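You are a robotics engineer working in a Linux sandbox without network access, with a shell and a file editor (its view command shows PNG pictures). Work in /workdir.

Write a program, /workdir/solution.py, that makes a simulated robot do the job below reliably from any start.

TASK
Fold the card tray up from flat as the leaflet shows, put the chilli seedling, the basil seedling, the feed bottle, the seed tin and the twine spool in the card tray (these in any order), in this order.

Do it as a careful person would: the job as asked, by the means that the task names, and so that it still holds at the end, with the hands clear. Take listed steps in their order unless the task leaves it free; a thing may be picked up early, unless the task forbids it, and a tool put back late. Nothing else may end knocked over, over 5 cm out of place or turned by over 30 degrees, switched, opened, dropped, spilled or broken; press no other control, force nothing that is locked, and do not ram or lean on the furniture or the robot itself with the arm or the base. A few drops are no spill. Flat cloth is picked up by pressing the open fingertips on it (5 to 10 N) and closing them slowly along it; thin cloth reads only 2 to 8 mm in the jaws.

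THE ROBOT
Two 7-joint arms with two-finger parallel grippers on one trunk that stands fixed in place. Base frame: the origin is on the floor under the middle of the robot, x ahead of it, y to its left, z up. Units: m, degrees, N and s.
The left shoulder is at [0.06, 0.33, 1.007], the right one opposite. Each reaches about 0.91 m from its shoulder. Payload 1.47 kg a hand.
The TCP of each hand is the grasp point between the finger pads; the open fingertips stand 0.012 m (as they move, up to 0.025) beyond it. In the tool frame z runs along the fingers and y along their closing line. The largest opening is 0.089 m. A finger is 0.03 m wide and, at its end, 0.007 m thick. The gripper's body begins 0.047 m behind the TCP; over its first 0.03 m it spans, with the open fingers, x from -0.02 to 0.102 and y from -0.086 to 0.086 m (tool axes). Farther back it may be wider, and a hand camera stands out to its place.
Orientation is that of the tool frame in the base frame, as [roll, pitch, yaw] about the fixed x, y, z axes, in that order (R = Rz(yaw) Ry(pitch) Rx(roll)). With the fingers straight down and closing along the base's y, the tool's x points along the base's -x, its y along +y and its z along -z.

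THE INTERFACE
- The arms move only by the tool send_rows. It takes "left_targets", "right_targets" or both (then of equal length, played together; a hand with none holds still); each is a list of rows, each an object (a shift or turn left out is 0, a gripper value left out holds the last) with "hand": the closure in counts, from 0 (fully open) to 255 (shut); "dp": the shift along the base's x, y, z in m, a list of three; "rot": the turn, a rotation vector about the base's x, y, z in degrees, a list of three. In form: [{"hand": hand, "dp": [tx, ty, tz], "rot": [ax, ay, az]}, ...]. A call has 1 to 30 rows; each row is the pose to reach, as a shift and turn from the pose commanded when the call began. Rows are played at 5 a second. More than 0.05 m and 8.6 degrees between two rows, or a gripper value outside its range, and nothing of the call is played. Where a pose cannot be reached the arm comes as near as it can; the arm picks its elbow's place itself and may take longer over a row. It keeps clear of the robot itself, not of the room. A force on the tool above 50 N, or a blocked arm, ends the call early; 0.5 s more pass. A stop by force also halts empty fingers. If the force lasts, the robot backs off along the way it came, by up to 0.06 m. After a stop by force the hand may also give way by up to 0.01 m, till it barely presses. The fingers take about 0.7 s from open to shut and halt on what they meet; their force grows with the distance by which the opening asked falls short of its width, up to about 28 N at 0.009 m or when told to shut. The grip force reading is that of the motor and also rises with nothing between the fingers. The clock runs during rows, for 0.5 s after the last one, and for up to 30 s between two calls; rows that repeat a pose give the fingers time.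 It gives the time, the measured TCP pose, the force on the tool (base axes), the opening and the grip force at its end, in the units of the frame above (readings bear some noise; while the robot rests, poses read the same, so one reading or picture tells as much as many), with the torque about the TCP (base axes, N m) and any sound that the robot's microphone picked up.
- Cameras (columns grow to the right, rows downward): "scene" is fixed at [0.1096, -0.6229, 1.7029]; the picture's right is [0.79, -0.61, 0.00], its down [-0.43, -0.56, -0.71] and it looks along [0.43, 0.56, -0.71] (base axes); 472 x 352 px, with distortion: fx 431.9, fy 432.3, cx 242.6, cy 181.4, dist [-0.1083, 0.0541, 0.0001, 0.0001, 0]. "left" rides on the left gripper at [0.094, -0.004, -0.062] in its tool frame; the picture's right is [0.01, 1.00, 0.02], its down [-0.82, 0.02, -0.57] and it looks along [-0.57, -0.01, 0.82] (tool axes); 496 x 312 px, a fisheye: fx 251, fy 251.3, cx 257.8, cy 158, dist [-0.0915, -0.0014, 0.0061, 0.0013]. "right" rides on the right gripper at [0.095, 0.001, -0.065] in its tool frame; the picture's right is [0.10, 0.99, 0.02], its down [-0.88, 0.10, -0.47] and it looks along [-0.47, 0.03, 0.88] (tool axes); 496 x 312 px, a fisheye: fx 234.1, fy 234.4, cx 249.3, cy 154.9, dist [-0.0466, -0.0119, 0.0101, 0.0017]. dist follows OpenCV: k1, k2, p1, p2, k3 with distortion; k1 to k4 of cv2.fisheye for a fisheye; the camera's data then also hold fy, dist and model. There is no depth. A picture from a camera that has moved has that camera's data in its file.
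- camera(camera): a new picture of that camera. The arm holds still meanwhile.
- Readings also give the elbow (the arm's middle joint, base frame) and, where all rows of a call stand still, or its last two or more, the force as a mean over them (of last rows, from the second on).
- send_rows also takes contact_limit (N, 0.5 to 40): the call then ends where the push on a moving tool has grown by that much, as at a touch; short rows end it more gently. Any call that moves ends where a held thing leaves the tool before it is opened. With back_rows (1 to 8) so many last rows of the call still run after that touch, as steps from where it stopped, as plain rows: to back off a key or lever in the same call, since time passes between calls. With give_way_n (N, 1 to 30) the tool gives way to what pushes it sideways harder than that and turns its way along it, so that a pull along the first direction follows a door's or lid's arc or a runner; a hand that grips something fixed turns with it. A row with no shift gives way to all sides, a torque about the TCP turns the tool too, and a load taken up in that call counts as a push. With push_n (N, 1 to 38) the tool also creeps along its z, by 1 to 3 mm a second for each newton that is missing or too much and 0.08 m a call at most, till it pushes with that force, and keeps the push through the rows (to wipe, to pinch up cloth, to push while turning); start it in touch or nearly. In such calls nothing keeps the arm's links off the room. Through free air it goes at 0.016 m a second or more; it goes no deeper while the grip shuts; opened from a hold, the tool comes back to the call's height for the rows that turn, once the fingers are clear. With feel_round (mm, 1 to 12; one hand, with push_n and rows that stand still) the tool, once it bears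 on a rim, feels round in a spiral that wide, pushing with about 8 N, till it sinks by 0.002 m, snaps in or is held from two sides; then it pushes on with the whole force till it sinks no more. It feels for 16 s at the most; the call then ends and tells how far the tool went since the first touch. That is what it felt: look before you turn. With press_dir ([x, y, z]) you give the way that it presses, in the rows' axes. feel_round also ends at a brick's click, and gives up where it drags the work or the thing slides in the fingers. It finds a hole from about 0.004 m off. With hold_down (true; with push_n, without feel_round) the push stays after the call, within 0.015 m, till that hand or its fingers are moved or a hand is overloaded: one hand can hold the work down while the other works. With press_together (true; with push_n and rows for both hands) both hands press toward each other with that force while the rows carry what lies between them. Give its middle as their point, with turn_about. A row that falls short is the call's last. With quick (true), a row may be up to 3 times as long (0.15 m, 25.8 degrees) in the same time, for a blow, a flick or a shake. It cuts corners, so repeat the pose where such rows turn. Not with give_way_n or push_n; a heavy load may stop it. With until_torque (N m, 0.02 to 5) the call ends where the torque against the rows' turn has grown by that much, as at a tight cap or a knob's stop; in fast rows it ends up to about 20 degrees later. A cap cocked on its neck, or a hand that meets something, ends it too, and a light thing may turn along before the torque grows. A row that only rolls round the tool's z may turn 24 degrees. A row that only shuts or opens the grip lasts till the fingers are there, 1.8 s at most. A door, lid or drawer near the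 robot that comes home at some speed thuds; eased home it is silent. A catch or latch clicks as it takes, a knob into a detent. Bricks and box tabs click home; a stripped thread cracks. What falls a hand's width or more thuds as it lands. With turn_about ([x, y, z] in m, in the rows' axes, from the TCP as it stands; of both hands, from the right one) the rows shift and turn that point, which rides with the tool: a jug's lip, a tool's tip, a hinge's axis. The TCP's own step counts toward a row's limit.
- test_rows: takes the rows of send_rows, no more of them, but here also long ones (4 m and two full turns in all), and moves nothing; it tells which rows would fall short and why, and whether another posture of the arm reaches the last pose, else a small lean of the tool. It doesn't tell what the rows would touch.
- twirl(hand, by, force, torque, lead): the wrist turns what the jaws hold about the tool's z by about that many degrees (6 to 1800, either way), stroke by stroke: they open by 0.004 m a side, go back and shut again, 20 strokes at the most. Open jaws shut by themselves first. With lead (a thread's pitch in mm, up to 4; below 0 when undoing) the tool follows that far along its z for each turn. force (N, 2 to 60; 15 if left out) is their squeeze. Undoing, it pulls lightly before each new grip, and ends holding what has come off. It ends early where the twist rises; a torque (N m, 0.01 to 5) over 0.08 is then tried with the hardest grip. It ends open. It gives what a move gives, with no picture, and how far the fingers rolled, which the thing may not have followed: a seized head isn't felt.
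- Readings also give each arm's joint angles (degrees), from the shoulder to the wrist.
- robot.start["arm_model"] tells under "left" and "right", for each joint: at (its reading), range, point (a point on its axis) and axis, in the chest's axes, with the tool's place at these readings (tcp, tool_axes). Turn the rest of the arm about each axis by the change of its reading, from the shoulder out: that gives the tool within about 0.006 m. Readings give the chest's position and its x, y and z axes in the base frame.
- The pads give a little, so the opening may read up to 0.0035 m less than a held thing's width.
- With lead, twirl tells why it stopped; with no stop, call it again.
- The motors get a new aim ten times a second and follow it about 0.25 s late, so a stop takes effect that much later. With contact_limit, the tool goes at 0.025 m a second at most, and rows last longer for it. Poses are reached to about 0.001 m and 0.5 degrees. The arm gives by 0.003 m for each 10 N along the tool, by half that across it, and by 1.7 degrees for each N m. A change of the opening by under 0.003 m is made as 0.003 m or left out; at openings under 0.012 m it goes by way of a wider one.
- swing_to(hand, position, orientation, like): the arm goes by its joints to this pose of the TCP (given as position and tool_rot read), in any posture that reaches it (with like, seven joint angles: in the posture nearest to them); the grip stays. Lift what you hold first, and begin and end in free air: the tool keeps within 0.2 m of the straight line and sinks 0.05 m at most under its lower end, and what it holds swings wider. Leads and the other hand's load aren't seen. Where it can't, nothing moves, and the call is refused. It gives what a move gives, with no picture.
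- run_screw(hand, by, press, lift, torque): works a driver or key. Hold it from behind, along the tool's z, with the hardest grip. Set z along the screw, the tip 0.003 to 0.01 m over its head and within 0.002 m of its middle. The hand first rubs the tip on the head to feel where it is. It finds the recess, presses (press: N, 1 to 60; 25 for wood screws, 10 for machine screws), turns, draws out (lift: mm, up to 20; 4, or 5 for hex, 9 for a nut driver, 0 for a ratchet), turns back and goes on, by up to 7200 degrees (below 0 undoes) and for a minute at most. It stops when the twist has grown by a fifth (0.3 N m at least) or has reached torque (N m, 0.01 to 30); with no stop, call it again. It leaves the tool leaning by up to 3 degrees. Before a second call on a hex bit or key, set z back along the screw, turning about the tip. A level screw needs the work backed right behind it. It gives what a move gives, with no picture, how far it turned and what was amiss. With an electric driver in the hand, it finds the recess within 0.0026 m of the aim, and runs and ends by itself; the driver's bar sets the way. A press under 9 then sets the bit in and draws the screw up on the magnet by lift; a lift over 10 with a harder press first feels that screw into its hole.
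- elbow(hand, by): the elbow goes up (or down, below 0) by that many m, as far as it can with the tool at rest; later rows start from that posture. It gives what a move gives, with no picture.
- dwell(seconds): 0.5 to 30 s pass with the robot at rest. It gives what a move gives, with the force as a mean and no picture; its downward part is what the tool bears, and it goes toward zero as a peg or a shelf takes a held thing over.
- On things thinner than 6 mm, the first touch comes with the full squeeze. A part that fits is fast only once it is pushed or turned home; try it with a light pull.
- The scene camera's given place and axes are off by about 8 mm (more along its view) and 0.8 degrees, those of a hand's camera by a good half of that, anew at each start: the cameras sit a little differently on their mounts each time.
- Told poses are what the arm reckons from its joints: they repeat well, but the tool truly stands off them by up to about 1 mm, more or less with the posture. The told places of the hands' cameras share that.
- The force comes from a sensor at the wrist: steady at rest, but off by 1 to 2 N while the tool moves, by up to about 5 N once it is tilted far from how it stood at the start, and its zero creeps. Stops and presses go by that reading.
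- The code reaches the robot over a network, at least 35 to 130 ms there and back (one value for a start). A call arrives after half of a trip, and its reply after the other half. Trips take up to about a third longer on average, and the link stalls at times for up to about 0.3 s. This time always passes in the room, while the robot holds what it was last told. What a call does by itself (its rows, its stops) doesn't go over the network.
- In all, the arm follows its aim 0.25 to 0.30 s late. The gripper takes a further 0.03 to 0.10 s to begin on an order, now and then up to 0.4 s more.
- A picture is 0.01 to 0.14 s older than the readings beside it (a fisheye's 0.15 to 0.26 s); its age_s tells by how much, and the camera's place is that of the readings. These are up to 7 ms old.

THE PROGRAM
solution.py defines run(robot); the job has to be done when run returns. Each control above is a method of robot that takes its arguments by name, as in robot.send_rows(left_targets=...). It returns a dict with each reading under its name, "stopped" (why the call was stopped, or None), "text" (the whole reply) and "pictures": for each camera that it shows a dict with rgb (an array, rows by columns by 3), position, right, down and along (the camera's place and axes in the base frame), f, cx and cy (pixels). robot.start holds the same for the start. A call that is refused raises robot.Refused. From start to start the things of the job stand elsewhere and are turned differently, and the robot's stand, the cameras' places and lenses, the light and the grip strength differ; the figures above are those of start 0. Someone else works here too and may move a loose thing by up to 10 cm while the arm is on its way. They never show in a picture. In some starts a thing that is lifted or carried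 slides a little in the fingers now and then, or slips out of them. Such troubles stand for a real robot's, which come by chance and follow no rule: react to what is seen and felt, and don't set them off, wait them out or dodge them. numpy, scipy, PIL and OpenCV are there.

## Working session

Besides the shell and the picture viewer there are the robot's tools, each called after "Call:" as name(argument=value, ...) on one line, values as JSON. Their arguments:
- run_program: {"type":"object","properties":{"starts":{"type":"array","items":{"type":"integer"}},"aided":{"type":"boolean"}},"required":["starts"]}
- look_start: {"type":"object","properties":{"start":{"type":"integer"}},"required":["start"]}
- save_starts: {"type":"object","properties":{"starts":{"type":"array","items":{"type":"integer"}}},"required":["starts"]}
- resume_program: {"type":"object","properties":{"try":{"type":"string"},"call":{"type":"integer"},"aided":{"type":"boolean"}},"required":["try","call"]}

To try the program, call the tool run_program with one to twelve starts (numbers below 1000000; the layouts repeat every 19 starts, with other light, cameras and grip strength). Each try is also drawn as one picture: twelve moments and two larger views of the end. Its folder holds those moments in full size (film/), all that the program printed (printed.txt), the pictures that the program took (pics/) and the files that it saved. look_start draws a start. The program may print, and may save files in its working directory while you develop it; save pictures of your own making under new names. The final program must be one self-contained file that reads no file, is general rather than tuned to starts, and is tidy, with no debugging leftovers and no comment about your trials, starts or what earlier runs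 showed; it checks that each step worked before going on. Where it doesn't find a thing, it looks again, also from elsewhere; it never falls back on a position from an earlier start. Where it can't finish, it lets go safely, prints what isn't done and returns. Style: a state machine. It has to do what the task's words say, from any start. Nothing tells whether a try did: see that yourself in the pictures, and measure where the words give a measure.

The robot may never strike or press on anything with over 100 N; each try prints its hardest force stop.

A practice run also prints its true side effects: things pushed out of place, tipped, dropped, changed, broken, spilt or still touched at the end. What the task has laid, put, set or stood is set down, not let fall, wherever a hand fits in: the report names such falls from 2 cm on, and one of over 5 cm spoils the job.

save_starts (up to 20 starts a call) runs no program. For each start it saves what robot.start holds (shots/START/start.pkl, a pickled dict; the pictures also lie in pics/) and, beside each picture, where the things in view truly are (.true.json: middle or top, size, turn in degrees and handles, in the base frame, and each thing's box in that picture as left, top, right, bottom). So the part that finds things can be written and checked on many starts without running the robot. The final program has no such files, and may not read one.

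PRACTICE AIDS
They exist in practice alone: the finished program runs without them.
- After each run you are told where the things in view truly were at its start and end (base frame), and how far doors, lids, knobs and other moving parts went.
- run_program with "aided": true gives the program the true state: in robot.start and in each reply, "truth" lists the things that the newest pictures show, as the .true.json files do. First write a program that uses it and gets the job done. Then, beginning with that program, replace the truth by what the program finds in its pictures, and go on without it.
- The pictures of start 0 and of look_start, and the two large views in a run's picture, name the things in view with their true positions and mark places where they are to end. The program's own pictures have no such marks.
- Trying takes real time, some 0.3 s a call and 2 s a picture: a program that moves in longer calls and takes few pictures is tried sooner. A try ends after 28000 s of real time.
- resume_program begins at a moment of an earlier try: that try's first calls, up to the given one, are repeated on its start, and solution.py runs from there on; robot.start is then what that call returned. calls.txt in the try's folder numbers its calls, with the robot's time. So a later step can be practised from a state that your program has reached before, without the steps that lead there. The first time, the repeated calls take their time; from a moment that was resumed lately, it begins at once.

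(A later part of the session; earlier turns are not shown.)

Call:
run_program(starts=[247017,304004,380000,399001,418002,437005,456006,475007,494010,513011])

```text
start 247017: the program ran to its end; ended at 1241 s after 625 calls; force stops 0; side effects: order feed is still touched; picture: runs/061_start247017/film.png
truly, at the start (base frame, m): card tray middle [0.577, 0.19, 0.738], turned -74.0 degrees; chilli seedling middle [0.51, -0.128, 0.783], turned -158.0 degrees; card tray inside top [0.581, 0.191, 0.74], turned -74.0 degrees; basil seedling middle [0.564, -0.2, 0.783], turned 11.0 degrees; feed bottle middle [0.688, -0.089, 0.781], turned -15.0 degrees; seed tin middle [0.588, -0.119, 0.765], turned 14.0 degrees; twine spool middle [0.647, -0.173, 0.767], turned 157.0 degrees; card tray front wall middle [0.48, 0.163, 0.738], turned to 0.0 degrees (shut 90.0, open 0.0); card tray left front ear middle [0.441, 0.305, 0.738], turned to 0.0 degrees (shut 90.0, open 0.0); parts board middle [0.604, -0.147, 0.74], turned -80.0 degrees; card tray right front ear middle [0.522, 0.021, 0.738], turned to 0.0 degrees (shut 90.0, open 0.0); card tray left outer wall middle [0.537, 0.33, 0.738], turned to 0.0 degrees (shut 90.0, open 0.0); card tray left wall top middle [0.528, 0.359, 0.738], turned to 0.0 degrees (shut 90.0, open 0.0); card tray right inner wall middle [0.633, -0.008, 0.738], turned to 0.0 degrees (shut 90.0, open 0.0); card tray left inner wall middle [0.52, 0.388, 0.738], turned to 0.0 degrees (shut 90.0, open 0.0); card tray right wall top middle [0.625, 0.021, 0.738], turned to 0.0 degrees (shut 90.0, open 0.0)
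truly, at the end (base frame, m): card tray middle [0.478, 0.066, 0.738], turned -75.0 degrees; chilli seedling middle [0.424, 0.114, 0.778], turned -144.0 degrees; card tray inside top [0.483, 0.068, 0.74], turned -75.0 degrees; basil seedling middle [0.502, 0.134, 0.778], turned 31.0 degrees; feed bottle middle [0.455, -0.044, 0.949], turned 155.0 degrees; seed tin middle [0.533, 0.022, 0.761], turned -11.0 degrees; twine spool middle [0.455, -0.001, 0.763], turned 172.0 degrees; card tray right wall top middle [0.508, -0.045, 0.792], turned to 87.9 degrees (shut 90.0, open 0.0); card tray right inner wall middle [0.507, -0.041, 0.766], turned to 91.3 degrees (shut 90.0, open 0.0); card tray right outer wall middle [0.509, -0.048, 0.765], turned to 89.5 degrees (shut 90.0, open 0.0); card tray front wall middle [0.407, 0.047, 0.765], turned to 89.4 degrees (shut 90.0, open 0.0); card tray back wall middle [0.549, 0.085, 0.765], turned to 89.4 degrees (shut 90.0, open 0.0); card tray left wall top middle [0.449, 0.178, 0.792], turned to 89.0 degrees (shut 90.0, open 0.0); parts board middle [0.604, -0.147, 0.74], turned -80.0 degrees; card tray left inner wall middle [0.45, 0.174, 0.766], turned to 90.3 degrees (shut 90.0, open 0.0); card tray left outer wall middle [0.448, 0.181, 0.765], turned to 89.5 degrees (shut 90.0, open 0.0)
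truly, parts that move: card tray front wall turns from 90 (shut) to 0 (open) degrees: 0 at the start, 0 to 160.1 on the way, 89.4 at the end; card tray left front ear turns from 90 (shut) to 0 (open) degrees: 0 at the start, -75.6 to 172 on the way, 89.6 at the end; card tray right front ear turns from 90 (shut) to 0 (open) degrees: 0 at the start, -75.6 to 172 on the way, 89.6 at the end; card tray left outer wall turns from 90 (shut) to 0 (open) degrees: 0 at the start, 0 to 89.8 on the way, 89.5 at the end; card tray left wall top turns from 90 (shut) to 0 (open) degrees: 0 at the start, 0 to 98 on the way, 89 at the end; card tray right inner wall turns from 90 (shut) to 0 (open) degrees: 0 at the start, -5 to 109.4 on the way, 91.3 at the end; card tray left inner wall turns from 90 (shut) to 0 (open) degrees: 0 at the start, -3 to 106.8 on the way, 90.3 at the end; card tray right wall top turns from 90 (shut) to 0 (open) degrees: 0 at the start, 0 to 99.8 on the way, 87.9 at the end

start 304004: the program ran to its end; ended at 1270 s after 667 calls; force stops 0; side effects: none; picture: runs/061_start304004/film.png
truly, at the start (base frame, m): card tray middle [0.411, 0.266, 0.74], turned -101.0 degrees; chilli seedling middle [0.387, -0.046, 0.787], turned 64.0 degrees; card tray inside top [0.414, 0.265, 0.741], turned -101.0 degrees; basil seedling middle [0.396, -0.137, 0.787], turned -162.0 degrees; feed bottle middle [0.545, -0.084, 0.784], turned -9.0 degrees; seed tin middle [0.463, -0.075, 0.768], turned 158.0 degrees; twine spool middle [0.493, -0.156, 0.769], turned -109.0 degrees; parts board middle [0.449, -0.099, 0.742], turned -103.0 degrees; card tray right inner wall middle [0.375, 0.077, 0.74], turned to -0.0 degrees (shut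 90.0, open 0.0); card tray right wall top middle [0.38, 0.105, 0.74], turned to -0.0 degrees (shut 90.0, open 0.0); card tray right back ear middle [0.469, 0.119, 0.74], turned to -0.0 degrees (shut 90.0, open 0.0); card tray right outer wall middle [0.385, 0.133, 0.74], turned to 0.0 degrees (shut 90.0, open 0.0); card tray front wall middle [0.326, 0.282, 0.74], turned to -0.0 degrees (shut 90.0, open 0.0); card tray back wall middle [0.496, 0.249, 0.74], turned to -0.0 degrees (shut 90.0, open 0.0); seed cloth middle [0.659, -0.299, 0.762], its own corners [[0.559, -0.289, 0.752], [0.635, -0.31, 0.739], [0.753, -0.308, 0.739], [0.648, -0.26, 0.776]], 14% lying open; card tray right front ear middle [0.303, 0.151, 0.74], turned to 0.0 degrees (shut 90.0, open 0.0)
truly, at the end (base frame, m): card tray middle [0.421, 0.15, 0.74], turned -88.0 degrees; chilli seedling middle [0.391, 0.2, 0.782], turned 66.0 degrees; card tray inside top [0.425, 0.15, 0.741], turned -88.0 degrees; basil seedling middle [0.445, 0.201, 0.782], turned -107.0 degrees; feed bottle middle [0.42, 0.153, 0.779], turned 80.0 degrees; seed tin middle [0.452, 0.103, 0.763], turned 149.0 degrees; twine spool middle [0.394, 0.101, 0.763], turned -98.0 degrees; parts board middle [0.449, -0.099, 0.742], turned -103.0 degrees; card tray left wall top middle [0.418, 0.256, 0.791], turned to 89.4 degrees (shut 90.0, open 0.0); card tray left outer wall middle [0.418, 0.26, 0.765], turned to 89.4 degrees (shut 90.0, open 0.0); card tray left inner wall middle [0.418, 0.253, 0.766], turned to 89.8 degrees (shut 90.0, open 0.0); card tray right wall top middle [0.425, 0.044, 0.791], turned to 89.4 degrees (shut 90.0, open 0.0); seed cloth middle [0.659, -0.299, 0.762], its own corners [[0.559, -0.289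, 0.752], [0.635, -0.31, 0.739], [0.753, -0.308, 0.739], [0.648, -0.26, 0.776]], 14% lying open; card tray right outer wall middle [0.425, 0.041, 0.765], turned to 89.4 degrees (shut 90.0, open 0.0); card tray right inner wall middle [0.425, 0.048, 0.766], turned to 89.8 degrees (shut 90.0, open 0.0); card tray back wall middle [0.482, 0.152, 0.765], turned to 89.4 degrees (shut 90.0, open 0.0)
truly, parts that move: card tray right inner wall turns from 90 (shut) to 0 (open) degrees: -0 at the start, -5.7 to 108.5 on the way, 89.8 at the end; card tray right wall top turns from 90 (shut) to 0 (open) degrees: -0 at the start, -0 to 99.1 on the way, 89.4 at the end; card tray right back ear turns from 90 (shut) to 0 (open) degrees: -0 at the start, -73.5 to 169.3 on the way, 89.5 at the end; card tray right outer wall turns from 90 (shut) to 0 (open) degrees: 0 at the start, 0 to 90.5 on the way, 89.4 at the end; card tray front wall turns from 90 (shut) to 0 (open) degrees: -0 at the start, -0 to 160.1 on the way, 89.4 at the end; card tray back wall turns from 90 (shut) to 0 (open) degrees: -0 at the start, -0 to 159.3 on the way, 89.4 at the end; card tray right front ear turns from 90 (shut) to 0 (open) degrees: 0 at the start, -76.1 to 172 on the way, 89.5 at the end; card tray left outer wall turns from 90 (shut) to 0 (open) degrees: 0 at the start, 0 to 89.9 on the way, 89.4 at the end

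start 380000: the program ran to its end; ended at 1256 s after 629 calls; force stops 0; side effects: none; picture: runs/061_start380000/film.png
truly, at the start (base frame, m): card tray middle [0.674, 0.213, 0.742], turned -115.0 degrees; chilli seedling middle [0.533, -0.104, 0.788], turned -71.0 degrees; card tray inside top [0.677, 0.211, 0.743], turned -115.0 degrees; basil seedling middle [0.546, -0.194, 0.788], turned -173.0 degrees; feed bottle middle [0.67, -0.108, 0.787], turned 93.0 degrees; seed tin middle [0.594, -0.126, 0.768], turned -28.0 degrees; twine spool middle [0.62, -0.2, 0.774], turned 152.0 degrees; parts board middle [0.589, -0.152, 0.744], turned -93.0 degrees; card tray right front ear middle [0.532, 0.122, 0.742], turned to 0.0 degrees (shut 90.0, open 0.0); card tray front wall middle [0.59, 0.251, 0.742], turned to 0.0 degrees (shut 90.0, open 0.0); card tray right outer wall middle [0.614, 0.082, 0.742], turned to 0.0 degrees (shut 90.0, open 0.0); card tray right inner wall middle [0.588, 0.026, 0.742], turned to 0.0 degrees (shut 90.0, open 0.0); card tray right wall top middle [0.601, 0.054, 0.742], turned to 0.0 degrees (shut 90.0, open 0.0); card tray right back ear middle [0.697, 0.046, 0.742], turned to 0.0 degrees (shut 90.0, open 0.0); card tray left front ear middle [0.65, 0.379, 0.742], turned to 0.0 degrees (shut 90.0, open 0.0); card tray back wall middle [0.758, 0.174, 0.742], turned to 0.0 degrees (shut 90.0, open 0.0)
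truly, at the end (base frame, m): card tray middle [0.559, 0.119, 0.742], turned -106.0 degrees; chilli seedling middle [0.602, 0.165, 0.783], turned -32.0 degrees; card tray inside top [0.562, 0.118, 0.743], turned -106.0 degrees; basil seedling middle [0.543, 0.183, 0.783], turned 173.0 degrees; feed bottle middle [0.559, 0.124, 0.782], turned 167.0 degrees; seed tin middle [0.512, 0.074, 0.764], turned -73.0 degrees; twine spool middle [0.573, 0.058, 0.769], turned 148.0 degrees; parts board middle [0.589, -0.152, 0.744], turned -93.0 degrees; card tray right wall top middle [0.527, 0.01, 0.797], turned to 87.6 degrees (shut 90.0, open 0.0); card tray right outer wall middle [0.527, 0.007, 0.77], turned to 89.5 degrees (shut 90.0, open 0.0); card tray right inner wall middle [0.529, 0.014, 0.77], turned to 91.6 degrees (shut 90.0, open 0.0); card tray left wall top middle [0.59, 0.228, 0.797], turned to 89.6 degrees (shut 90.0, open 0.0); card tray left outer wall middle [0.591, 0.231, 0.77], turned to 89.5 degrees (shut 90.0, open 0.0); card tray left inner wall middle [0.589, 0.224, 0.77], turned to 89.6 degrees (shut 90.0, open 0.0); seed cloth middle [0.708, -0.395, 0.765], its own corners [[0.617, -0.352, 0.754], [0.682, -0.398, 0.741], [0.794, -0.435, 0.741], [0.711, -0.354, 0.779]], 14% lying open; card tray front wall middle [0.496, 0.137, 0.77], turned to 89.4 degrees (shut 90.0, open 0.0)
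truly, parts that move: card tray right front ear turns from 90 (shut) to 0 (open) degrees: 0 at the start, -73.3 to 171.3 on the way, 89.5 at the end; card tray front wall turns from 90 (shut) to 0 (open) degrees: 0 at the start, 0 to 159.4 on the way, 89.4 at the end; card tray right outer wall turns from 90 (shut) to 0 (open) degrees: 0 at the start, 0 to 90.5 on the way, 89.5 at the end; card tray right inner wall turns from 90 (shut) to 0 (open) degrees: 0 at the start, -2.8 to 109.1 on the way, 91.6 at the end; card tray right wall top turns from 90 (shut) to 0 (open) degrees: 0 at the start, 0 to 99.1 on the way, 87.6 at the end; card tray right back ear turns from 90 (shut) to 0 (open) degrees: 0 at the start, -69.8 to 167.4 on the way, 89.6 at the end; card tray left front ear turns from 90 (shut) to 0 (open) degrees: 0 at the start, -73.3 to 172 on the way, 89.6 at the end; card tray back wall turns from 90 (shut) to 0 (open) degrees: 0 at the start, 0 to 158.4 on the way, 89.4 at the end

start 399001: the program ran to its end; ended at 1256 s after 645 calls; force stops 0; side effects: none; picture: runs/061_start399001/film.png
truly, at the start (base frame, m): card tray middle [0.554, 0.18, 0.74], turned -68.0 degrees; chilli seedling middle [0.469, -0.092, 0.785], turned 103.0 degrees; card tray inside top [0.558, 0.182, 0.741], turned -68.0 degrees; basil seedling middle [0.483, -0.175, 0.785], turned 5.0 degrees; feed bottle middle [0.627, -0.139, 0.787], turned -99.0 degrees; seed tin middle [0.551, -0.114, 0.767], turned 89.0 degrees; twine spool middle [0.555, -0.198, 0.772], turned -76.0 degrees; card tray front wall middle [0.463, 0.144, 0.74], turned to 0.0 degrees (shut 90.0, open 0.0); card tray left front ear middle [0.414, 0.272, 0.74],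 turned to 0.0 degrees (shut 90.0, open 0.0); card tray left outer wall middle [0.505, 0.305, 0.74], turned to 0.0 degrees (shut 90.0, open 0.0); card tray left wall top middle [0.494, 0.332, 0.74], turned to 0.0 degrees (shut 90.0, open 0.0); card tray right front ear middle [0.514, 0.018, 0.74], turned to 0.0 degrees (shut 90.0, open 0.0); parts board middle [0.527, -0.145, 0.743], turned -106.0 degrees; card tray left inner wall middle [0.483, 0.359, 0.74], turned to 0.0 degrees (shut 90.0, open 0.0); card tray right outer wall middle [0.603, 0.055, 0.74], turned to 0.0 degrees (shut 90.0, open 0.0); card tray back wall middle [0.645, 0.216, 0.74], turned to 0.0 degrees (shut 90.0, open 0.0)
truly, at the end (base frame, m): card tray middle [0.509, 0.099, 0.74], turned -101.0 degrees; chilli seedling middle [0.48, 0.154, 0.779], turned 90.0 degrees; card tray inside top [0.513, 0.098, 0.741], turned -101.0 degrees; basil seedling middle [0.555, 0.139, 0.779], turned 52.0 degrees; feed bottle middle [0.511, 0.101, 0.781], turned -22.0 degrees; seed tin middle [0.537, 0.044, 0.761], turned 68.0 degrees; twine spool middle [0.462, 0.059, 0.766], turned -68.0 degrees; parts board middle [0.527, -0.145, 0.743], turned -106.0 degrees; card tray right wall top middle [0.488, -0.005, 0.792], turned to 88.5 degrees (shut 90.0, open 0.0); card tray right outer wall middle [0.487, -0.008, 0.766], turned to 89.4 degrees (shut 90.0, open 0.0); card tray right inner wall middle [0.489, -0.001, 0.766], turned to 90.7 degrees (shut 90.0, open 0.0); card tray left wall top middle [0.529, 0.202, 0.792], turned to 87.4 degrees (shut 90.0, open 0.0); card tray left outer wall middle [0.53, 0.205, 0.766], turned to 89.4 degrees (shut 90.0, open 0.0); card tray left inner wall middle [0.529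, 0.198, 0.766], turned to 91.8 degrees (shut 90.0, open 0.0); seed cloth middle [0.673, -0.396, 0.763], its own corners [[0.581, -0.354, 0.752], [0.646, -0.398, 0.739], [0.759, -0.434, 0.739], [0.675, -0.355, 0.777]], 14% lying open; card tray front wall middle [0.438, 0.113, 0.766], turned to 89.4 degrees (shut 90.0, open 0.0)
truly, parts that move: card tray front wall turns from 90 (shut) to 0 (open) degrees: 0 at the start, 0 to 159.2 on the way, 89.4 at the end; card tray left front ear turns from 90 (shut) to 0 (open) degrees: 0 at the start, -73.2 to 172 on the way, 89.6 at the end; card tray left outer wall turns from 90 (shut) to 0 (open) degrees: 0 at the start, 0 to 89.9 on the way, 89.4 at the end; card tray left wall top turns from 90 (shut) to 0 (open) degrees: 0 at the start, -0.1 to 98.6 on the way, 87.4 at the end; card tray right front ear turns from 90 (shut) to 0 (open) degrees: 0 at the start, -73.2 to 169.4 on the way, 89.6 at the end; card tray left inner wall turns from 90 (shut) to 0 (open) degrees: 0 at the start, -4.4 to 110 on the way, 91.8 at the end; card tray right outer wall turns from 90 (shut) to 0 (open) degrees: 0 at the start, 0 to 90.5 on the way, 89.4 at the end; card tray back wall turns from 90 (shut) to 0 (open) degrees: 0 at the start, 0 to 157.8 on the way, 89.4 at the end

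start 418002: the program ran to its end; ended at 1309 s after 687 calls; force stops 3, the hardest at 50 N; side effects: none; picture: runs/061_start418002/film.png
truly, at the start (base frame, m): card tray middle [0.44, 0.212, 0.735], turned -54.0 degrees; chilli seedling middle [0.353, -0.123, 0.778], turned -8.0 degrees; card tray inside top [0.444, 0.214, 0.736], turned -54.0 degrees; basil seedling middle [0.399, -0.187, 0.778], turned -19.0 degrees; feed bottle middle [0.503, -0.123, 0.777], turned 19.0 degrees; seed tin middle [0.438, -0.13, 0.761], turned -41.0 degrees; twine spool middle [0.485, -0.197, 0.765], turned -76.0 degrees; parts board middle [0.432, -0.153, 0.737], turned -93.0 degrees; seed cloth middle [0.627, -0.365, 0.758], its own corners [[0.529, -0.341, 0.747], [0.602, -0.373, 0.734], [0.719, -0.387, 0.734], [0.622, -0.324, 0.771]], 14% lying open; card tray front wall middle [0.363, 0.156, 0.735], turned to 0.0 degrees (shut 90.0, open 0.0); card tray back wall middle [0.518, 0.268, 0.735], turned to 0.0 degrees (shut 90.0, open 0.0); card tray left outer wall middle [0.36, 0.323, 0.735], turned to 0.0 degrees (shut 90.0, open 0.0); card tray right outer wall middle [0.521, 0.1, 0.735], turned to 0.0 degrees (shut 90.0, open 0.0); card tray left front ear middle [0.285, 0.266, 0.735], turned to 0.0 degrees (shut 90.0, open 0.0); card tray right front ear middle [0.443, 0.047, 0.735], turned to 0.0 degrees (shut 90.0, open 0.0); card tray left wall top middle [0.341, 0.349, 0.735], turned to 0.0 degrees (shut 90.0, open 0.0)
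truly, at the end (base frame, m): card tray middle [0.424, 0.074, 0.735], turned -84.0 degrees; chilli seedling middle [0.451, 0.125, 0.773], turned -3.0 degrees; card tray inside top [0.428, 0.074, 0.736], turned -84.0 degrees; basil seedling middle [0.385, 0.118, 0.773], turned -13.0 degrees; feed bottle middle [0.424, 0.076, 0.771], turned 115.0 degrees; seed tin middle [0.393, 0.022, 0.756], turned -85.0 degrees; twine spool middle [0.463, 0.03, 0.76], turned -90.0 degrees; parts board middle [0.432, -0.153, 0.737], turned -93.0 degrees; card tray right wall top middle [0.435, -0.031, 0.792], turned to 87.3 degrees (shut 90.0, open 0.0); card tray right outer wall middle [0.435, -0.034, 0.764], turned to 89.5 degrees (shut 90.0, open 0.0); card tray right inner wall middle [0.435, -0.027, 0.764], turned to 92.0 degrees (shut 90.0, open 0.0); seed cloth middle [0.627, -0.365, 0.758], its own corners [[0.529, -0.341, 0.747], [0.602, -0.373, 0.734], [0.719, -0.387, 0.734], [0.622, -0.324, 0.771]], 14% lying open; card tray left wall top middle [0.413, 0.178, 0.792], turned to 89.2 degrees (shut 90.0, open 0.0); card tray front wall middle [0.357, 0.067, 0.764], turned to 89.4 degrees (shut 90.0, open 0.0); card tray left outer wall middle [0.413, 0.182, 0.764], turned to 89.5 degrees (shut 90.0, open 0.0); card tray left inner wall middle [0.413, 0.174, 0.764], turned to 90.1 degrees (shut 90.0, open 0.0)
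truly, parts that move: card tray front wall turns from 90 (shut) to 0 (open) degrees: 0 at the start, 0 to 160.9 on the way, 89.4 at the end; card tray back wall turns from 90 (shut) to 0 (open) degrees: 0 at the start, 0 to 160 on the way, 89.4 at the end; card tray left outer wall turns from 90 (shut) to 0 (open) degrees: 0 at the start, 0 to 89.9 on the way, 89.5 at the end; card tray right outer wall turns from 90 (shut) to 0 (open) degrees: 0 at the start, 0 to 90.4 on the way, 89.5 at the end; card tray left front ear turns from 90 (shut) to 0 (open) degrees: 0 at the start, -78.2 to 172 on the way, 89.6 at the end; card tray right front ear turns from 90 (shut) to 0 (open) degrees: 0 at the start, -78.2 to 171.1 on the way, 89.6 at the end; card tray left wall top turns from 90 (shut) to 0 (open) degrees: 0 at the start, -0.1 to 98.5 on the way, 89.2 at the end; card tray left back ear turns from 90 (shut) to 0 (open) degrees: 0 at the start, -75 to 172 on the way, 89.6 at the end

start 437005: the program ran to its end; ended at 1211 s after 633 calls; force stops 0; side effects: none; picture: runs/061_start437005/film.png
truly, at the start (base frame, m): card tray middle [0.66, 0.167, 0.737], turned -101.0 degrees; chilli seedling middle [0.426, -0.117, 0.784], turned 152.0 degrees; card tray inside top [0.664, 0.166, 0.739], turned -101.0 degrees; basil seedling middle [0.448, -0.182, 0.784], turned -86.0 degrees; feed bottle middle [0.591, -0.119, 0.784], turned 26.0 degrees; seed tin middle [0.519, -0.107, 0.764], turned 78.0 degrees; twine spool middle [0.553, -0.185, 0.769], turned -135.0 degrees; parts board middle [0.501, -0.144, 0.74], turned -94.0 degrees; seed cloth middle [0.641, -0.407, 0.76], its own corners [[0.55, -0.364, 0.75], [0.615, -0.409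, 0.737], [0.726, -0.447, 0.737], [0.644, -0.366, 0.774]], 14% lying open; card tray right inner wall middle [0.623, -0.032, 0.737], turned to 0.0 degrees (shut 90.0, open 0.0); card tray right wall top middle [0.629, -0.003, 0.737], turned to 0.0 degrees (shut 90.0, open 0.0); card tray right front ear middle [0.543, 0.045, 0.737], turned to 0.0 degrees (shut 90.0, open 0.0); card tray front wall middle [0.567, 0.184, 0.737], turned to 0.0 degrees (shut 90.0, open 0.0); card tray right outer wall middle [0.634, 0.027, 0.737], turned to 0.0 degrees (shut 90.0, open 0.0); card tray right back ear middle [0.726, 0.01, 0.737], turned to 0.0 degrees (shut 90.0, open 0.0); card tray left front ear middle [0.595, 0.323, 0.737], turned to 0.0 degrees (shut 90.0, open 0.0)
truly, at the end (base frame, m): card tray middle [0.489, 0.108, 0.737], turned -102.0 degrees; chilli seedling middle [0.532, 0.154, 0.779], turned 173.0 degrees; card tray inside top [0.493, 0.107, 0.739], turned -102.0 degrees; basil seedling middle [0.466, 0.168, 0.779], turned -97.0 degrees; feed bottle middle [0.489, 0.11, 0.779], turned 104.0 degrees; seed tin middle [0.512, 0.047, 0.759], turned 67.0 degrees; twine spool middle [0.445, 0.061, 0.764], turned -147.0 degrees; parts board middle [0.501, -0.144, 0.74], turned -94.0 degrees; card tray right wall top middle [0.466, -0.002, 0.791], turned to 87.6 degrees (shut 90.0, open 0.0); card tray right outer wall middle [0.465, -0.005, 0.764], turned to 89.5 degrees (shut 90.0, open 0.0); card tray right inner wall middle [0.467, 0.002, 0.765], turned to 91.6 degrees (shut 90.0, open 0.0); card tray left wall top middle [0.511, 0.217, 0.791], turned to 87.8 degrees (shut 90.0, open 0.0); card tray left outer wall middle [0.512, 0.22, 0.764], turned to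 89.5 degrees (shut 90.0, open 0.0); card tray left inner wall middle [0.511, 0.213, 0.765], turned to 91.4 degrees (shut 90.0, open 0.0); seed cloth middle [0.641, -0.407, 0.76], its own corners [[0.55, -0.364, 0.75], [0.615, -0.409, 0.737], [0.726, -0.447, 0.737], [0.644, -0.366, 0.774]], 14% lying open; card tray front wall middle [0.422, 0.121, 0.764], turned to 89.4 degrees (shut 90.0, open 0.0)
truly, parts that move: card tray right inner wall turns from 90 (shut) to 0 (open) degrees: 0 at the start, -4.5 to 109.4 on the way, 91.6 at the end; card tray right wall top turns from 90 (shut) to 0 (open) degrees: 0 at the start, 0 to 99.2 on the way, 87.6 at the end; card tray right front ear turns from 90 (shut) to 0 (open) degrees: 0 at the start, -74.4 to 172 on the way, 89.6 at the end; card tray front wall turns from 90 (shut) to 0 (open) degrees: 0 at the start, 0 to 159.7 on the way, 89.4 at the end; card tray right outer wall turns from 90 (shut) to 0 (open) degrees: 0 at the start, 0 to 90.5 on the way, 89.5 at the end; card tray right back ear turns from 90 (shut) to 0 (open) degrees: 0 at the start, -68.9 to 169.1 on the way, 89.6 at the end; card tray left front ear turns from 90 (shut) to 0 (open) degrees: 0 at the start, -74.4 to 172 on the way, 89.6 at the end; card tray left outer wall turns from 90 (shut) to 0 (open) degrees: 0 at the start, 0 to 89.9 on the way, 89.5 at the end

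start 456006: the program ran to its end; ended at 1297 s after 678 calls; force stops 0; side effects: none; picture: runs/061_start456006/film.png
truly, at the start (base frame, m): card tray middle [0.51, 0.192, 0.739], turned -52.0 degrees; chilli seedling middle [0.461, -0.132, 0.783], turned -114.0 degrees; card tray inside top [0.513, 0.194, 0.741], turned -52.0 degrees; basil seedling middle [0.499, -0.217, 0.783], turned -3.0 degrees; feed bottle middle [0.634, -0.126, 0.786], turned 82.0 degrees; seed tin middle [0.552, -0.135, 0.766], turned -23.0 degrees; twine spool middle [0.603, -0.198, 0.769], turned -117.0 degrees; parts board middle [0.543, -0.175, 0.742], turned -86.0 degrees; card tray front wall middle [0.434, 0.133, 0.739], turned to 0.0 degrees (shut 90.0, open 0.0); card tray left front ear middle [0.347, 0.247, 0.739], turned to 0.0 degrees (shut 90.0, open 0.0); card tray left outer wall middle [0.421, 0.306, 0.739], turned to 0.0 degrees (shut 90.0, open 0.0); card tray right front ear middle [0.524, 0.02, 0.739], turned to 0.0 degrees (shut 90.0, open 0.0); card tray left wall top middle [0.401, 0.331, 0.739], turned to 0.0 degrees (shut 90.0, open 0.0); card tray back wall middle [0.586, 0.251, 0.739], turned to 0.0 degrees (shut 90.0, open 0.0); card tray right outer wall middle [0.599, 0.077, 0.739], turned to 0.0 degrees (shut 90.0, open 0.0); card tray left inner wall middle [0.383, 0.355, 0.739], turned to 0.0 degrees (shut 90.0, open 0.0)
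truly, at the end (base frame, m): card tray middle [0.429, 0.061, 0.739], turned -75.0 degrees; chilli seedling middle [0.381, 0.105, 0.779], turned -99.0 degrees; card tray inside top [0.433, 0.062, 0.741], turned -75.0 degrees; basil seedling middle [0.449, 0.125, 0.779], turned 35.0 degrees; feed bottle middle [0.634, -0.126, 0.786], turned 82.0 degrees; seed tin middle [0.479, 0.015, 0.761], turned -43.0 degrees; twine spool middle [0.408, -0.004, 0.765], turned -112.0 degrees; card tray right wall top middle [0.46, -0.05, 0.795], turned to 88.3 degrees (shut 90.0, open 0.0); parts board middle [0.543, -0.175, 0.742], turned -86.0 degrees; card tray right outer wall middle [0.461, -0.053, 0.767], turned to 89.5 degrees (shut 90.0, open 0.0); card tray right inner wall middle [0.459, -0.046, 0.768], turned to 91.0 degrees (shut 90.0, open 0.0); card tray front wall middle [0.364, 0.043, 0.767], turned to 89.4 degrees (shut 90.0, open 0.0); card tray left wall top middle [0.399, 0.171, 0.795], turned to 88.6 degrees (shut 90.0, open 0.0); card tray left outer wall middle [0.398, 0.174, 0.767], turned to 89.5 degrees (shut 90.0, open 0.0); card tray back wall middle [0.495, 0.079, 0.767], turned to 89.4 degrees (shut 90.0, open 0.0); card tray left inner wall middle [0.4, 0.167, 0.768], turned to 90.6 degrees (shut 90.0, open 0.0)
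truly, parts that move: card tray front wall turns from 90 (shut) to 0 (open) degrees: 0 at the start, 0 to 159.9 on the way, 89.4 at the end; card tray left front ear turns from 90 (shut) to 0 (open) degrees: 0 at the start, -74.7 to 172 on the way, 89.6 at the end; card tray left outer wall turns from 90 (shut) to 0 (open) degrees: 0 at the start, 0 to 90.5 on the way, 89.5 at the end; card tray right front ear turns from 90 (shut) to 0 (open) degrees: 0 at the start, -74.7 to 171.9 on the way, 89.6 at the end; card tray left wall top turns from 90 (shut) to 0 (open) degrees: 0 at the start, 0 to 99.3 on the way, 88.6 at the end; card tray back wall turns from 90 (shut) to 0 (open) degrees: 0 at the start, 0 to 159.8 on the way, 89.4 at the end; card tray right outer wall turns from 90 (shut) to 0 (open) degrees: 0 at the start, 0 to 90.5 on the way, 89.5 at the end; card tray left inner wall turns from 90 (shut) to 0 (open) degrees: 0 at the start, -4.6 to 109.4 on the way, 90.6 at the end

start 475007: the program ran to its end; ended at 1215 s after 622 calls; force stops 0; side effects: none; picture: runs/061_start475007/film.png
truly, at the start (base frame, m): card tray middle [0.442, 0.23, 0.747], turned -88.0 degrees; chilli seedling middle [0.377, -0.113, 0.79], turned 167.0 degrees; card tray inside top [0.446, 0.23, 0.749], turned -88.0 degrees; basil seedling middle [0.391, -0.175, 0.79], turned 105.0 degrees; feed bottle middle [0.537, -0.118, 0.793], turned -117.0 degrees; seed tin middle [0.449, -0.099, 0.775], turned 19.0 degrees; twine spool middle [0.484, -0.169, 0.777], turned 66.0 degrees; parts board middle [0.448, -0.139, 0.75], turned -94.0 degrees; card tray right inner wall middle [0.448, 0.024, 0.747], turned to 0.0 degrees (shut 90.0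, open 0.0); card tray right wall top middle [0.447, 0.055, 0.747], turned to 0.0 degrees (shut 90.0, open 0.0); card tray right outer wall middle [0.446, 0.086, 0.747], turned to 0.0 degrees (shut 90.0, open 0.0); card tray right front ear middle [0.352, 0.085, 0.747], turned to 0.0 degrees (shut 90.0, open 0.0); card tray right back ear middle [0.539, 0.09, 0.747], turned to 0.0 degrees (shut 90.0, open 0.0); card tray front wall middle [0.347, 0.227, 0.747], turned to 0.0 degrees (shut 90.0, open 0.0); card tray left front ear middle [0.344, 0.369, 0.747], turned to 0.0 degrees (shut 90.0, open 0.0); card tray back wall middle [0.537, 0.232, 0.747], turned to 0.0 degrees (shut 90.0, open 0.0)
truly, at the end (base frame, m): card tray middle [0.432, 0.096, 0.747], turned -89.0 degrees; chilli seedling middle [0.465, 0.152, 0.785], turned -150.0 degrees; card tray inside top [0.436, 0.096, 0.749], turned -89.0 degrees; basil seedling middle [0.399, 0.152, 0.785], turned 104.0 degrees; feed bottle middle [0.432, 0.099, 0.788], turned -26.0 degrees; seed tin middle [0.467, 0.04, 0.77], turned 0.0 degrees; twine spool middle [0.399, 0.04, 0.771], turned 66.0 degrees; parts board middle [0.448, -0.139, 0.75], turned -94.0 degrees; card tray right wall top middle [0.433, -0.017, 0.803], turned to 87.7 degrees (shut 90.0, open 0.0); card tray right outer wall middle [0.433, -0.02, 0.775], turned to 89.5 degrees (shut 90.0, open 0.0); card tray right inner wall middle [0.433, -0.013, 0.776], turned to 91.6 degrees (shut 90.0, open 0.0); card tray right back ear middle [0.471, -0.016, 0.774], turned to 89.6 degrees (shut 90.0, open 0.0); card tray left wall top middle [0.431, 0.208, 0.803], turned to 89.6 degrees (shut 90.0, open 0.0); seed cloth middle [0.64, -0.35, 0.77],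 its own corners [[0.541, -0.329, 0.76], [0.615, -0.358, 0.747], [0.732, -0.369, 0.747], [0.633, -0.309, 0.784]], 14% lying open; card tray left outer wall middle [0.431, 0.212, 0.775], turned to 89.5 degrees (shut 90.0, open 0.0); card tray left inner wall middle [0.431, 0.204, 0.776], turned to 89.7 degrees (shut 90.0, open 0.0)
truly, parts that move: card tray right inner wall turns from 90 (shut) to 0 (open) degrees: 0 at the start, -5.2 to 109.1 on the way, 91.6 at the end; card tray right wall top turns from 90 (shut) to 0 (open) degrees: 0 at the start, 0 to 99.9 on the way, 87.7 at the end; card tray right outer wall turns from 90 (shut) to 0 (open) degrees: 0 at the start, 0 to 90.5 on the way, 89.5 at the end; card tray right front ear turns from 90 (shut) to 0 (open) degrees: 0 at the start, -73.6 to 172 on the way, 89.6 at the end; card tray right back ear turns from 90 (shut) to 0 (open) degrees: 0 at the start, -74.6 to 168.5 on the way, 89.6 at the end; card tray front wall turns from 90 (shut) to 0 (open) degrees: 0 at the start, 0 to 159.5 on the way, 89.4 at the end; card tray left front ear turns from 90 (shut) to 0 (open) degrees: 0 at the start, -73.6 to 172 on the way, 89.6 at the end; card tray back wall turns from 90 (shut) to 0 (open) degrees: 0 at the start, 0 to 159.8 on the way, 89.4 at the end

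start 494010: the program ran to its end; ended at 1199 s after 648 calls; force stops 0; side effects: none; picture: runs/061_start494010/film.png
truly, at the start (base frame, m): card tray middle [0.405, 0.165, 0.741], turned -84.0 degrees; chilli seedling middle [0.341, -0.158, 0.783], turned -104.0 degrees; card tray inside top [0.409, 0.165, 0.743], turned -84.0 degrees; basil seedling middle [0.407, -0.219, 0.783], turned -70.0 degrees; feed bottle middle [0.479, -0.102, 0.785], turned 145.0 degrees; seed tin middle [0.433, -0.132, 0.769], turned -50.0 degrees; twine spool middle [0.489, -0.196, 0.773], turned -172.0 degrees; card tray back wall middle [0.502, 0.176, 0.741], turned to 0.0 degrees (shut 90.0, open 0.0); card tray right back ear middle [0.517, 0.029, 0.741], turned to 0.0 degrees (shut 90.0, open 0.0); card tray left back ear middle [0.484, 0.322, 0.741], turned to 0.0 degrees (shut 90.0, open 0.0); card tray right outer wall middle [0.421, 0.018, 0.741], turned to 0.0 degrees (shut 90.0, open 0.0); card tray left outer wall middle [0.388, 0.311, 0.741], turned to 0.0 degrees (shut 90.0, open 0.0); card tray front wall middle [0.308, 0.154, 0.741], turned to 0.0 degrees (shut 90.0, open 0.0); card tray right wall top middle [0.425, -0.012, 0.741], turned to 0.0 degrees (shut 90.0, open 0.0); card tray left wall top middle [0.385, 0.342, 0.741], turned to 0.0 degrees (shut 90.0, open 0.0); leaflet middle [0.774, 0.12, 0.873], turned -100.0 degrees
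truly, at the end (base frame, m): card tray middle [0.431, 0.095, 0.741], turned -90.0 degrees; chilli seedling middle [0.393, 0.156, 0.778], turned -114.0 degrees; card tray inside top [0.435, 0.095, 0.743], turned -90.0 degrees; basil seedling middle [0.467, 0.154, 0.778], turned -59.0 degrees; feed bottle middle [0.43, 0.099, 0.78], turned -125.0 degrees; seed tin middle [0.468, 0.036, 0.764], turned -90.0 degrees; twine spool middle [0.394, 0.036, 0.768], turned 158.0 degrees; parts board middle [0.425, -0.165, 0.744], turned -76.0 degrees; card tray right wall top middle [0.431, -0.021, 0.797], turned to 87.3 degrees (shut 90.0, open 0.0); card tray right outer wall middle [0.431, -0.025, 0.769], turned to 89.5 degrees (shut 90.0, open 0.0); card tray right inner wall middle [0.431, -0.018, 0.77], turned to 92.0 degrees (shut 90.0, open 0.0); card tray left wall top middle [0.431, 0.212, 0.796], turned to 88.2 degrees (shut 90.0, open 0.0); seed cloth middle [0.624, -0.38, 0.764], its own corners [[0.525, -0.357, 0.754], [0.598, -0.388, 0.741], [0.716, -0.4, 0.741], [0.618, -0.339, 0.778]], 14% lying open; card tray left outer wall middle [0.431, 0.215, 0.769], turned to 89.5 degrees (shut 90.0, open 0.0); card tray left inner wall middle [0.431, 0.208, 0.77], turned to 91.1 degrees (shut 90.0, open 0.0); card tray front wall middle [0.361, 0.095, 0.769], turned to 89.4 degrees (shut 90.0, open 0.0)
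truly, parts that move: card tray back wall turns from 90 (shut) to 0 (open) degrees: 0 at the start, 0 to 159.2 on the way, 89.4 at the end; card tray right back ear turns from 90 (shut) to 0 (open) degrees: 0 at the start, -73.1 to 172 on the way, 89.6 at the end; card tray left back ear turns from 90 (shut) to 0 (open) degrees: 0 at the start, -73.1 to 172 on the way, 89.6 at the end; card tray right outer wall turns from 90 (shut) to 0 (open) degrees: 0 at the start, 0 to 89.8 on the way, 89.5 at the end; card tray left outer wall turns from 90 (shut) to 0 (open) degrees: 0 at the start, 0 to 89.9 on the way, 89.5 at the end; card tray front wall turns from 90 (shut) to 0 (open) degrees: 0 at the start, 0 to 159.9 on the way, 89.4 at the end; card tray right wall top turns from 90 (shut) to 0 (open) degrees: 0 at the start, 0 to 98.1 on the way, 87.3 at the end; card tray left wall top turns from 90 (shut) to 0 (open) degrees: 0 at the start, 0 to 97.9 on the way, 88.2 at the end

start 513011: the program ran to its end; ended at 1225 s after 652 calls; force stops 0; side effects: none; picture: runs/061_start513011/film.png
truly, at the start (base frame, m): card tray middle [0.545, 0.212, 0.737], turned -113.0 degrees; chilli seedling middle [0.473, -0.094, 0.779], turned -141.0 degrees; card tray inside top [0.548, 0.211, 0.738], turned -113.0 degrees; basil seedling middle [0.51, -0.156, 0.779], turned -69.0 degrees; feed bottle middle [0.621, -0.106, 0.784], turned 149.0 degrees; seed tin middle [0.547, -0.108, 0.763], turned -37.0 degrees; twine spool middle [0.6, -0.172, 0.768], turned 69.0 degrees; card tray back wall middle [0.63, 0.177, 0.737], turned to 0.0 degrees (shut 90.0, open 0.0); card tray front wall middle [0.46, 0.248, 0.737], turned to 0.0 degrees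 (shut 90.0, open 0.0); card tray left outer wall middle [0.602, 0.347, 0.737], turned to 0.0 degrees (shut 90.0, open 0.0); card tray left back ear middle [0.684, 0.311, 0.737], turned to 0.0 degrees (shut 90.0, open 0.0); card tray right outer wall middle [0.488, 0.077, 0.737], turned to 0.0 degrees (shut 90.0, open 0.0); card tray left wall top middle [0.613, 0.375, 0.737], turned to 0.0 degrees (shut 90.0, open 0.0); card tray right back ear middle [0.572, 0.043, 0.737], turned to 0.0 degrees (shut 90.0, open 0.0); card tray left front ear middle [0.518, 0.381, 0.737], turned to 0.0 degrees (shut 90.0, open 0.0); card tray right wall top middle [0.476, 0.049, 0.737], turned to 0.0 degrees (shut 90.0, open 0.0)
truly, at the end (base frame, m): card tray middle [0.502, 0.114, 0.737], turned -104.0 degrees; chilli seedling middle [0.484, 0.179, 0.774], turned -156.0 degrees; card tray inside top [0.505, 0.113, 0.738], turned -104.0 degrees; basil seedling middle [0.547, 0.164, 0.774], turned -138.0 degrees; feed bottle middle [0.503, 0.116, 0.779], turned -135.0 degrees; seed tin middle [0.457, 0.063, 0.758], turned -50.0 degrees; twine spool middle [0.519, 0.049, 0.762], turned 51.0 degrees; parts board middle [0.548, -0.131, 0.74], turned -91.0 degrees; card tray right wall top middle [0.474, 0.0, 0.79], turned to 88.8 degrees (shut 90.0, open 0.0); card tray right outer wall middle [0.474, -0.003, 0.764], turned to 89.5 degrees (shut 90.0, open 0.0); card tray right inner wall middle [0.475, 0.004, 0.764], turned to 90.5 degrees (shut 90.0, open 0.0); card tray left wall top middle [0.529, 0.227, 0.79], turned to 92.3 degrees (shut 90.0, open 0.0); card tray left outer wall middle [0.53, 0.23, 0.764], turned to 89.5 degrees (shut 90.0, open 0.0); card tray left inner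 wall middle [0.528, 0.223, 0.764], turned to 86.9 degrees (shut 90.0, open 0.0); card tray left back ear middle [0.564, 0.218, 0.763], turned to 89.6 degrees (shut 90.0, open 0.0); seed cloth middle [0.686, -0.38, 0.76], its own corners [[0.592, -0.344, 0.749], [0.66, -0.385, 0.736], [0.774, -0.414, 0.736], [0.686, -0.339, 0.774]], 14% lying open
truly, parts that move: card tray back wall turns from 90 (shut) to 0 (open) degrees: 0 at the start, 0 to 158.3 on the way, 89.4 at the end; card tray front wall turns from 90 (shut) to 0 (open) degrees: 0 at the start, 0 to 159.3 on the way, 89.4 at the end; card tray left outer wall turns from 90 (shut) to 0 (open) degrees: 0 at the start, 0 to 90.5 on the way, 89.5 at the end; card tray left back ear turns from 90 (shut) to 0 (open) degrees: 0 at the start, -70.3 to 172 on the way, 89.6 at the end; card tray right outer wall turns from 90 (shut) to 0 (open) degrees: 0 at the start, 0 to 90.5 on the way, 89.5 at the end; card tray left wall top turns from 90 (shut) to 0 (open) degrees: 0 at the start, -0.1 to 99.3 on the way, 92.3 at the end; card tray right back ear turns from 90 (shut) to 0 (open) degrees: 0 at the start, -70.3 to 170.5 on the way, 89.6 at the end; card tray left front ear turns from 90 (shut) to 0 (open) degrees: 0 at the start, -73.5 to 170.4 on the way, 89.6 at the end
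```

```bash
cd /workdir; dev/odd 061
```

```text
== 061_start247017 find_tray() x6 lift_wall(-1,) x2 put(4,) x6 
      1 While putting a thing in the tray: the tray is no longer where it was
      1   [589] right ['right hand out of reach, approached as far as the arm can: row 14 (row 14: joint 7 at its end (1 is at the shoulder); short by 0.016 m
      1 While putting a thing in the tray: the right arm does not reach far enough
      1   [590] right ['right hand out of reach, approached as far as the arm can: row 3 (row 3: joint 7 at its end (1 is at the shoulder); short by 0.004 m a
      1   [591] right ['right hand out of reach, approached as far as the arm can: row 2 (row 2: joint 7 at its end (1 is at the shoulder); short by 0.004 m a
      1   [596] right ['right hand out of reach, approached as far as the arm can: row 1 (row 1: joint 7 at its end (1 is at the shoulder); short by 0.015 m a
== 061_start304004 find_things(4,) x2 pick(4,) x2 
      1 While picking a thing up: the feed bottle is not in the jaws
== 061_start380000 
== 061_start399001 swivel() x2 
== 061_start418002 find_tray() x3 swivel() x4 
      1   [60] left ['stopped in row 8 (left hand): the force on the tool passed its limit at 50 N (the readings are from after the stop); the commanded pose 
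      1 While turning the tray square: the left arm's move was stopped by a hard push
      1   [77] left ['stopped in row 7 (left hand): the force on the tool passed its limit at 50 N (the readings are from after the stop); the commanded pose 
      1 While turning the tray square: the left arm's move was stopped by a hard push
      1   [94] left ['stopped in row 4 (left hand): the force on the tool passed its limit at 50 N (the readings are from after the stop); the commanded pose 
      1 While turning the tray square: the left arm's move was stopped by a hard push
== 061_start437005 put(1,) x2 
      1 While putting a thing in the tray: something is in the way of the twine spool
== 061_start456006 find_things(4,) x6 find_tray() x6 swivel() x2 
      1 Gave up while finding the things.
      1 Not done: 1 x seed tin not seen standing in the tray.
      1 Not done: 1 x feed bottle not seen standing in the tray.
      1 Not done: 2 x seedling not seen standing in the tray.
      1 Not done: 1 x twine spool not seen standing in the tray.
== 061_start475007 
== 061_start494010 
== 061_start513011 
```

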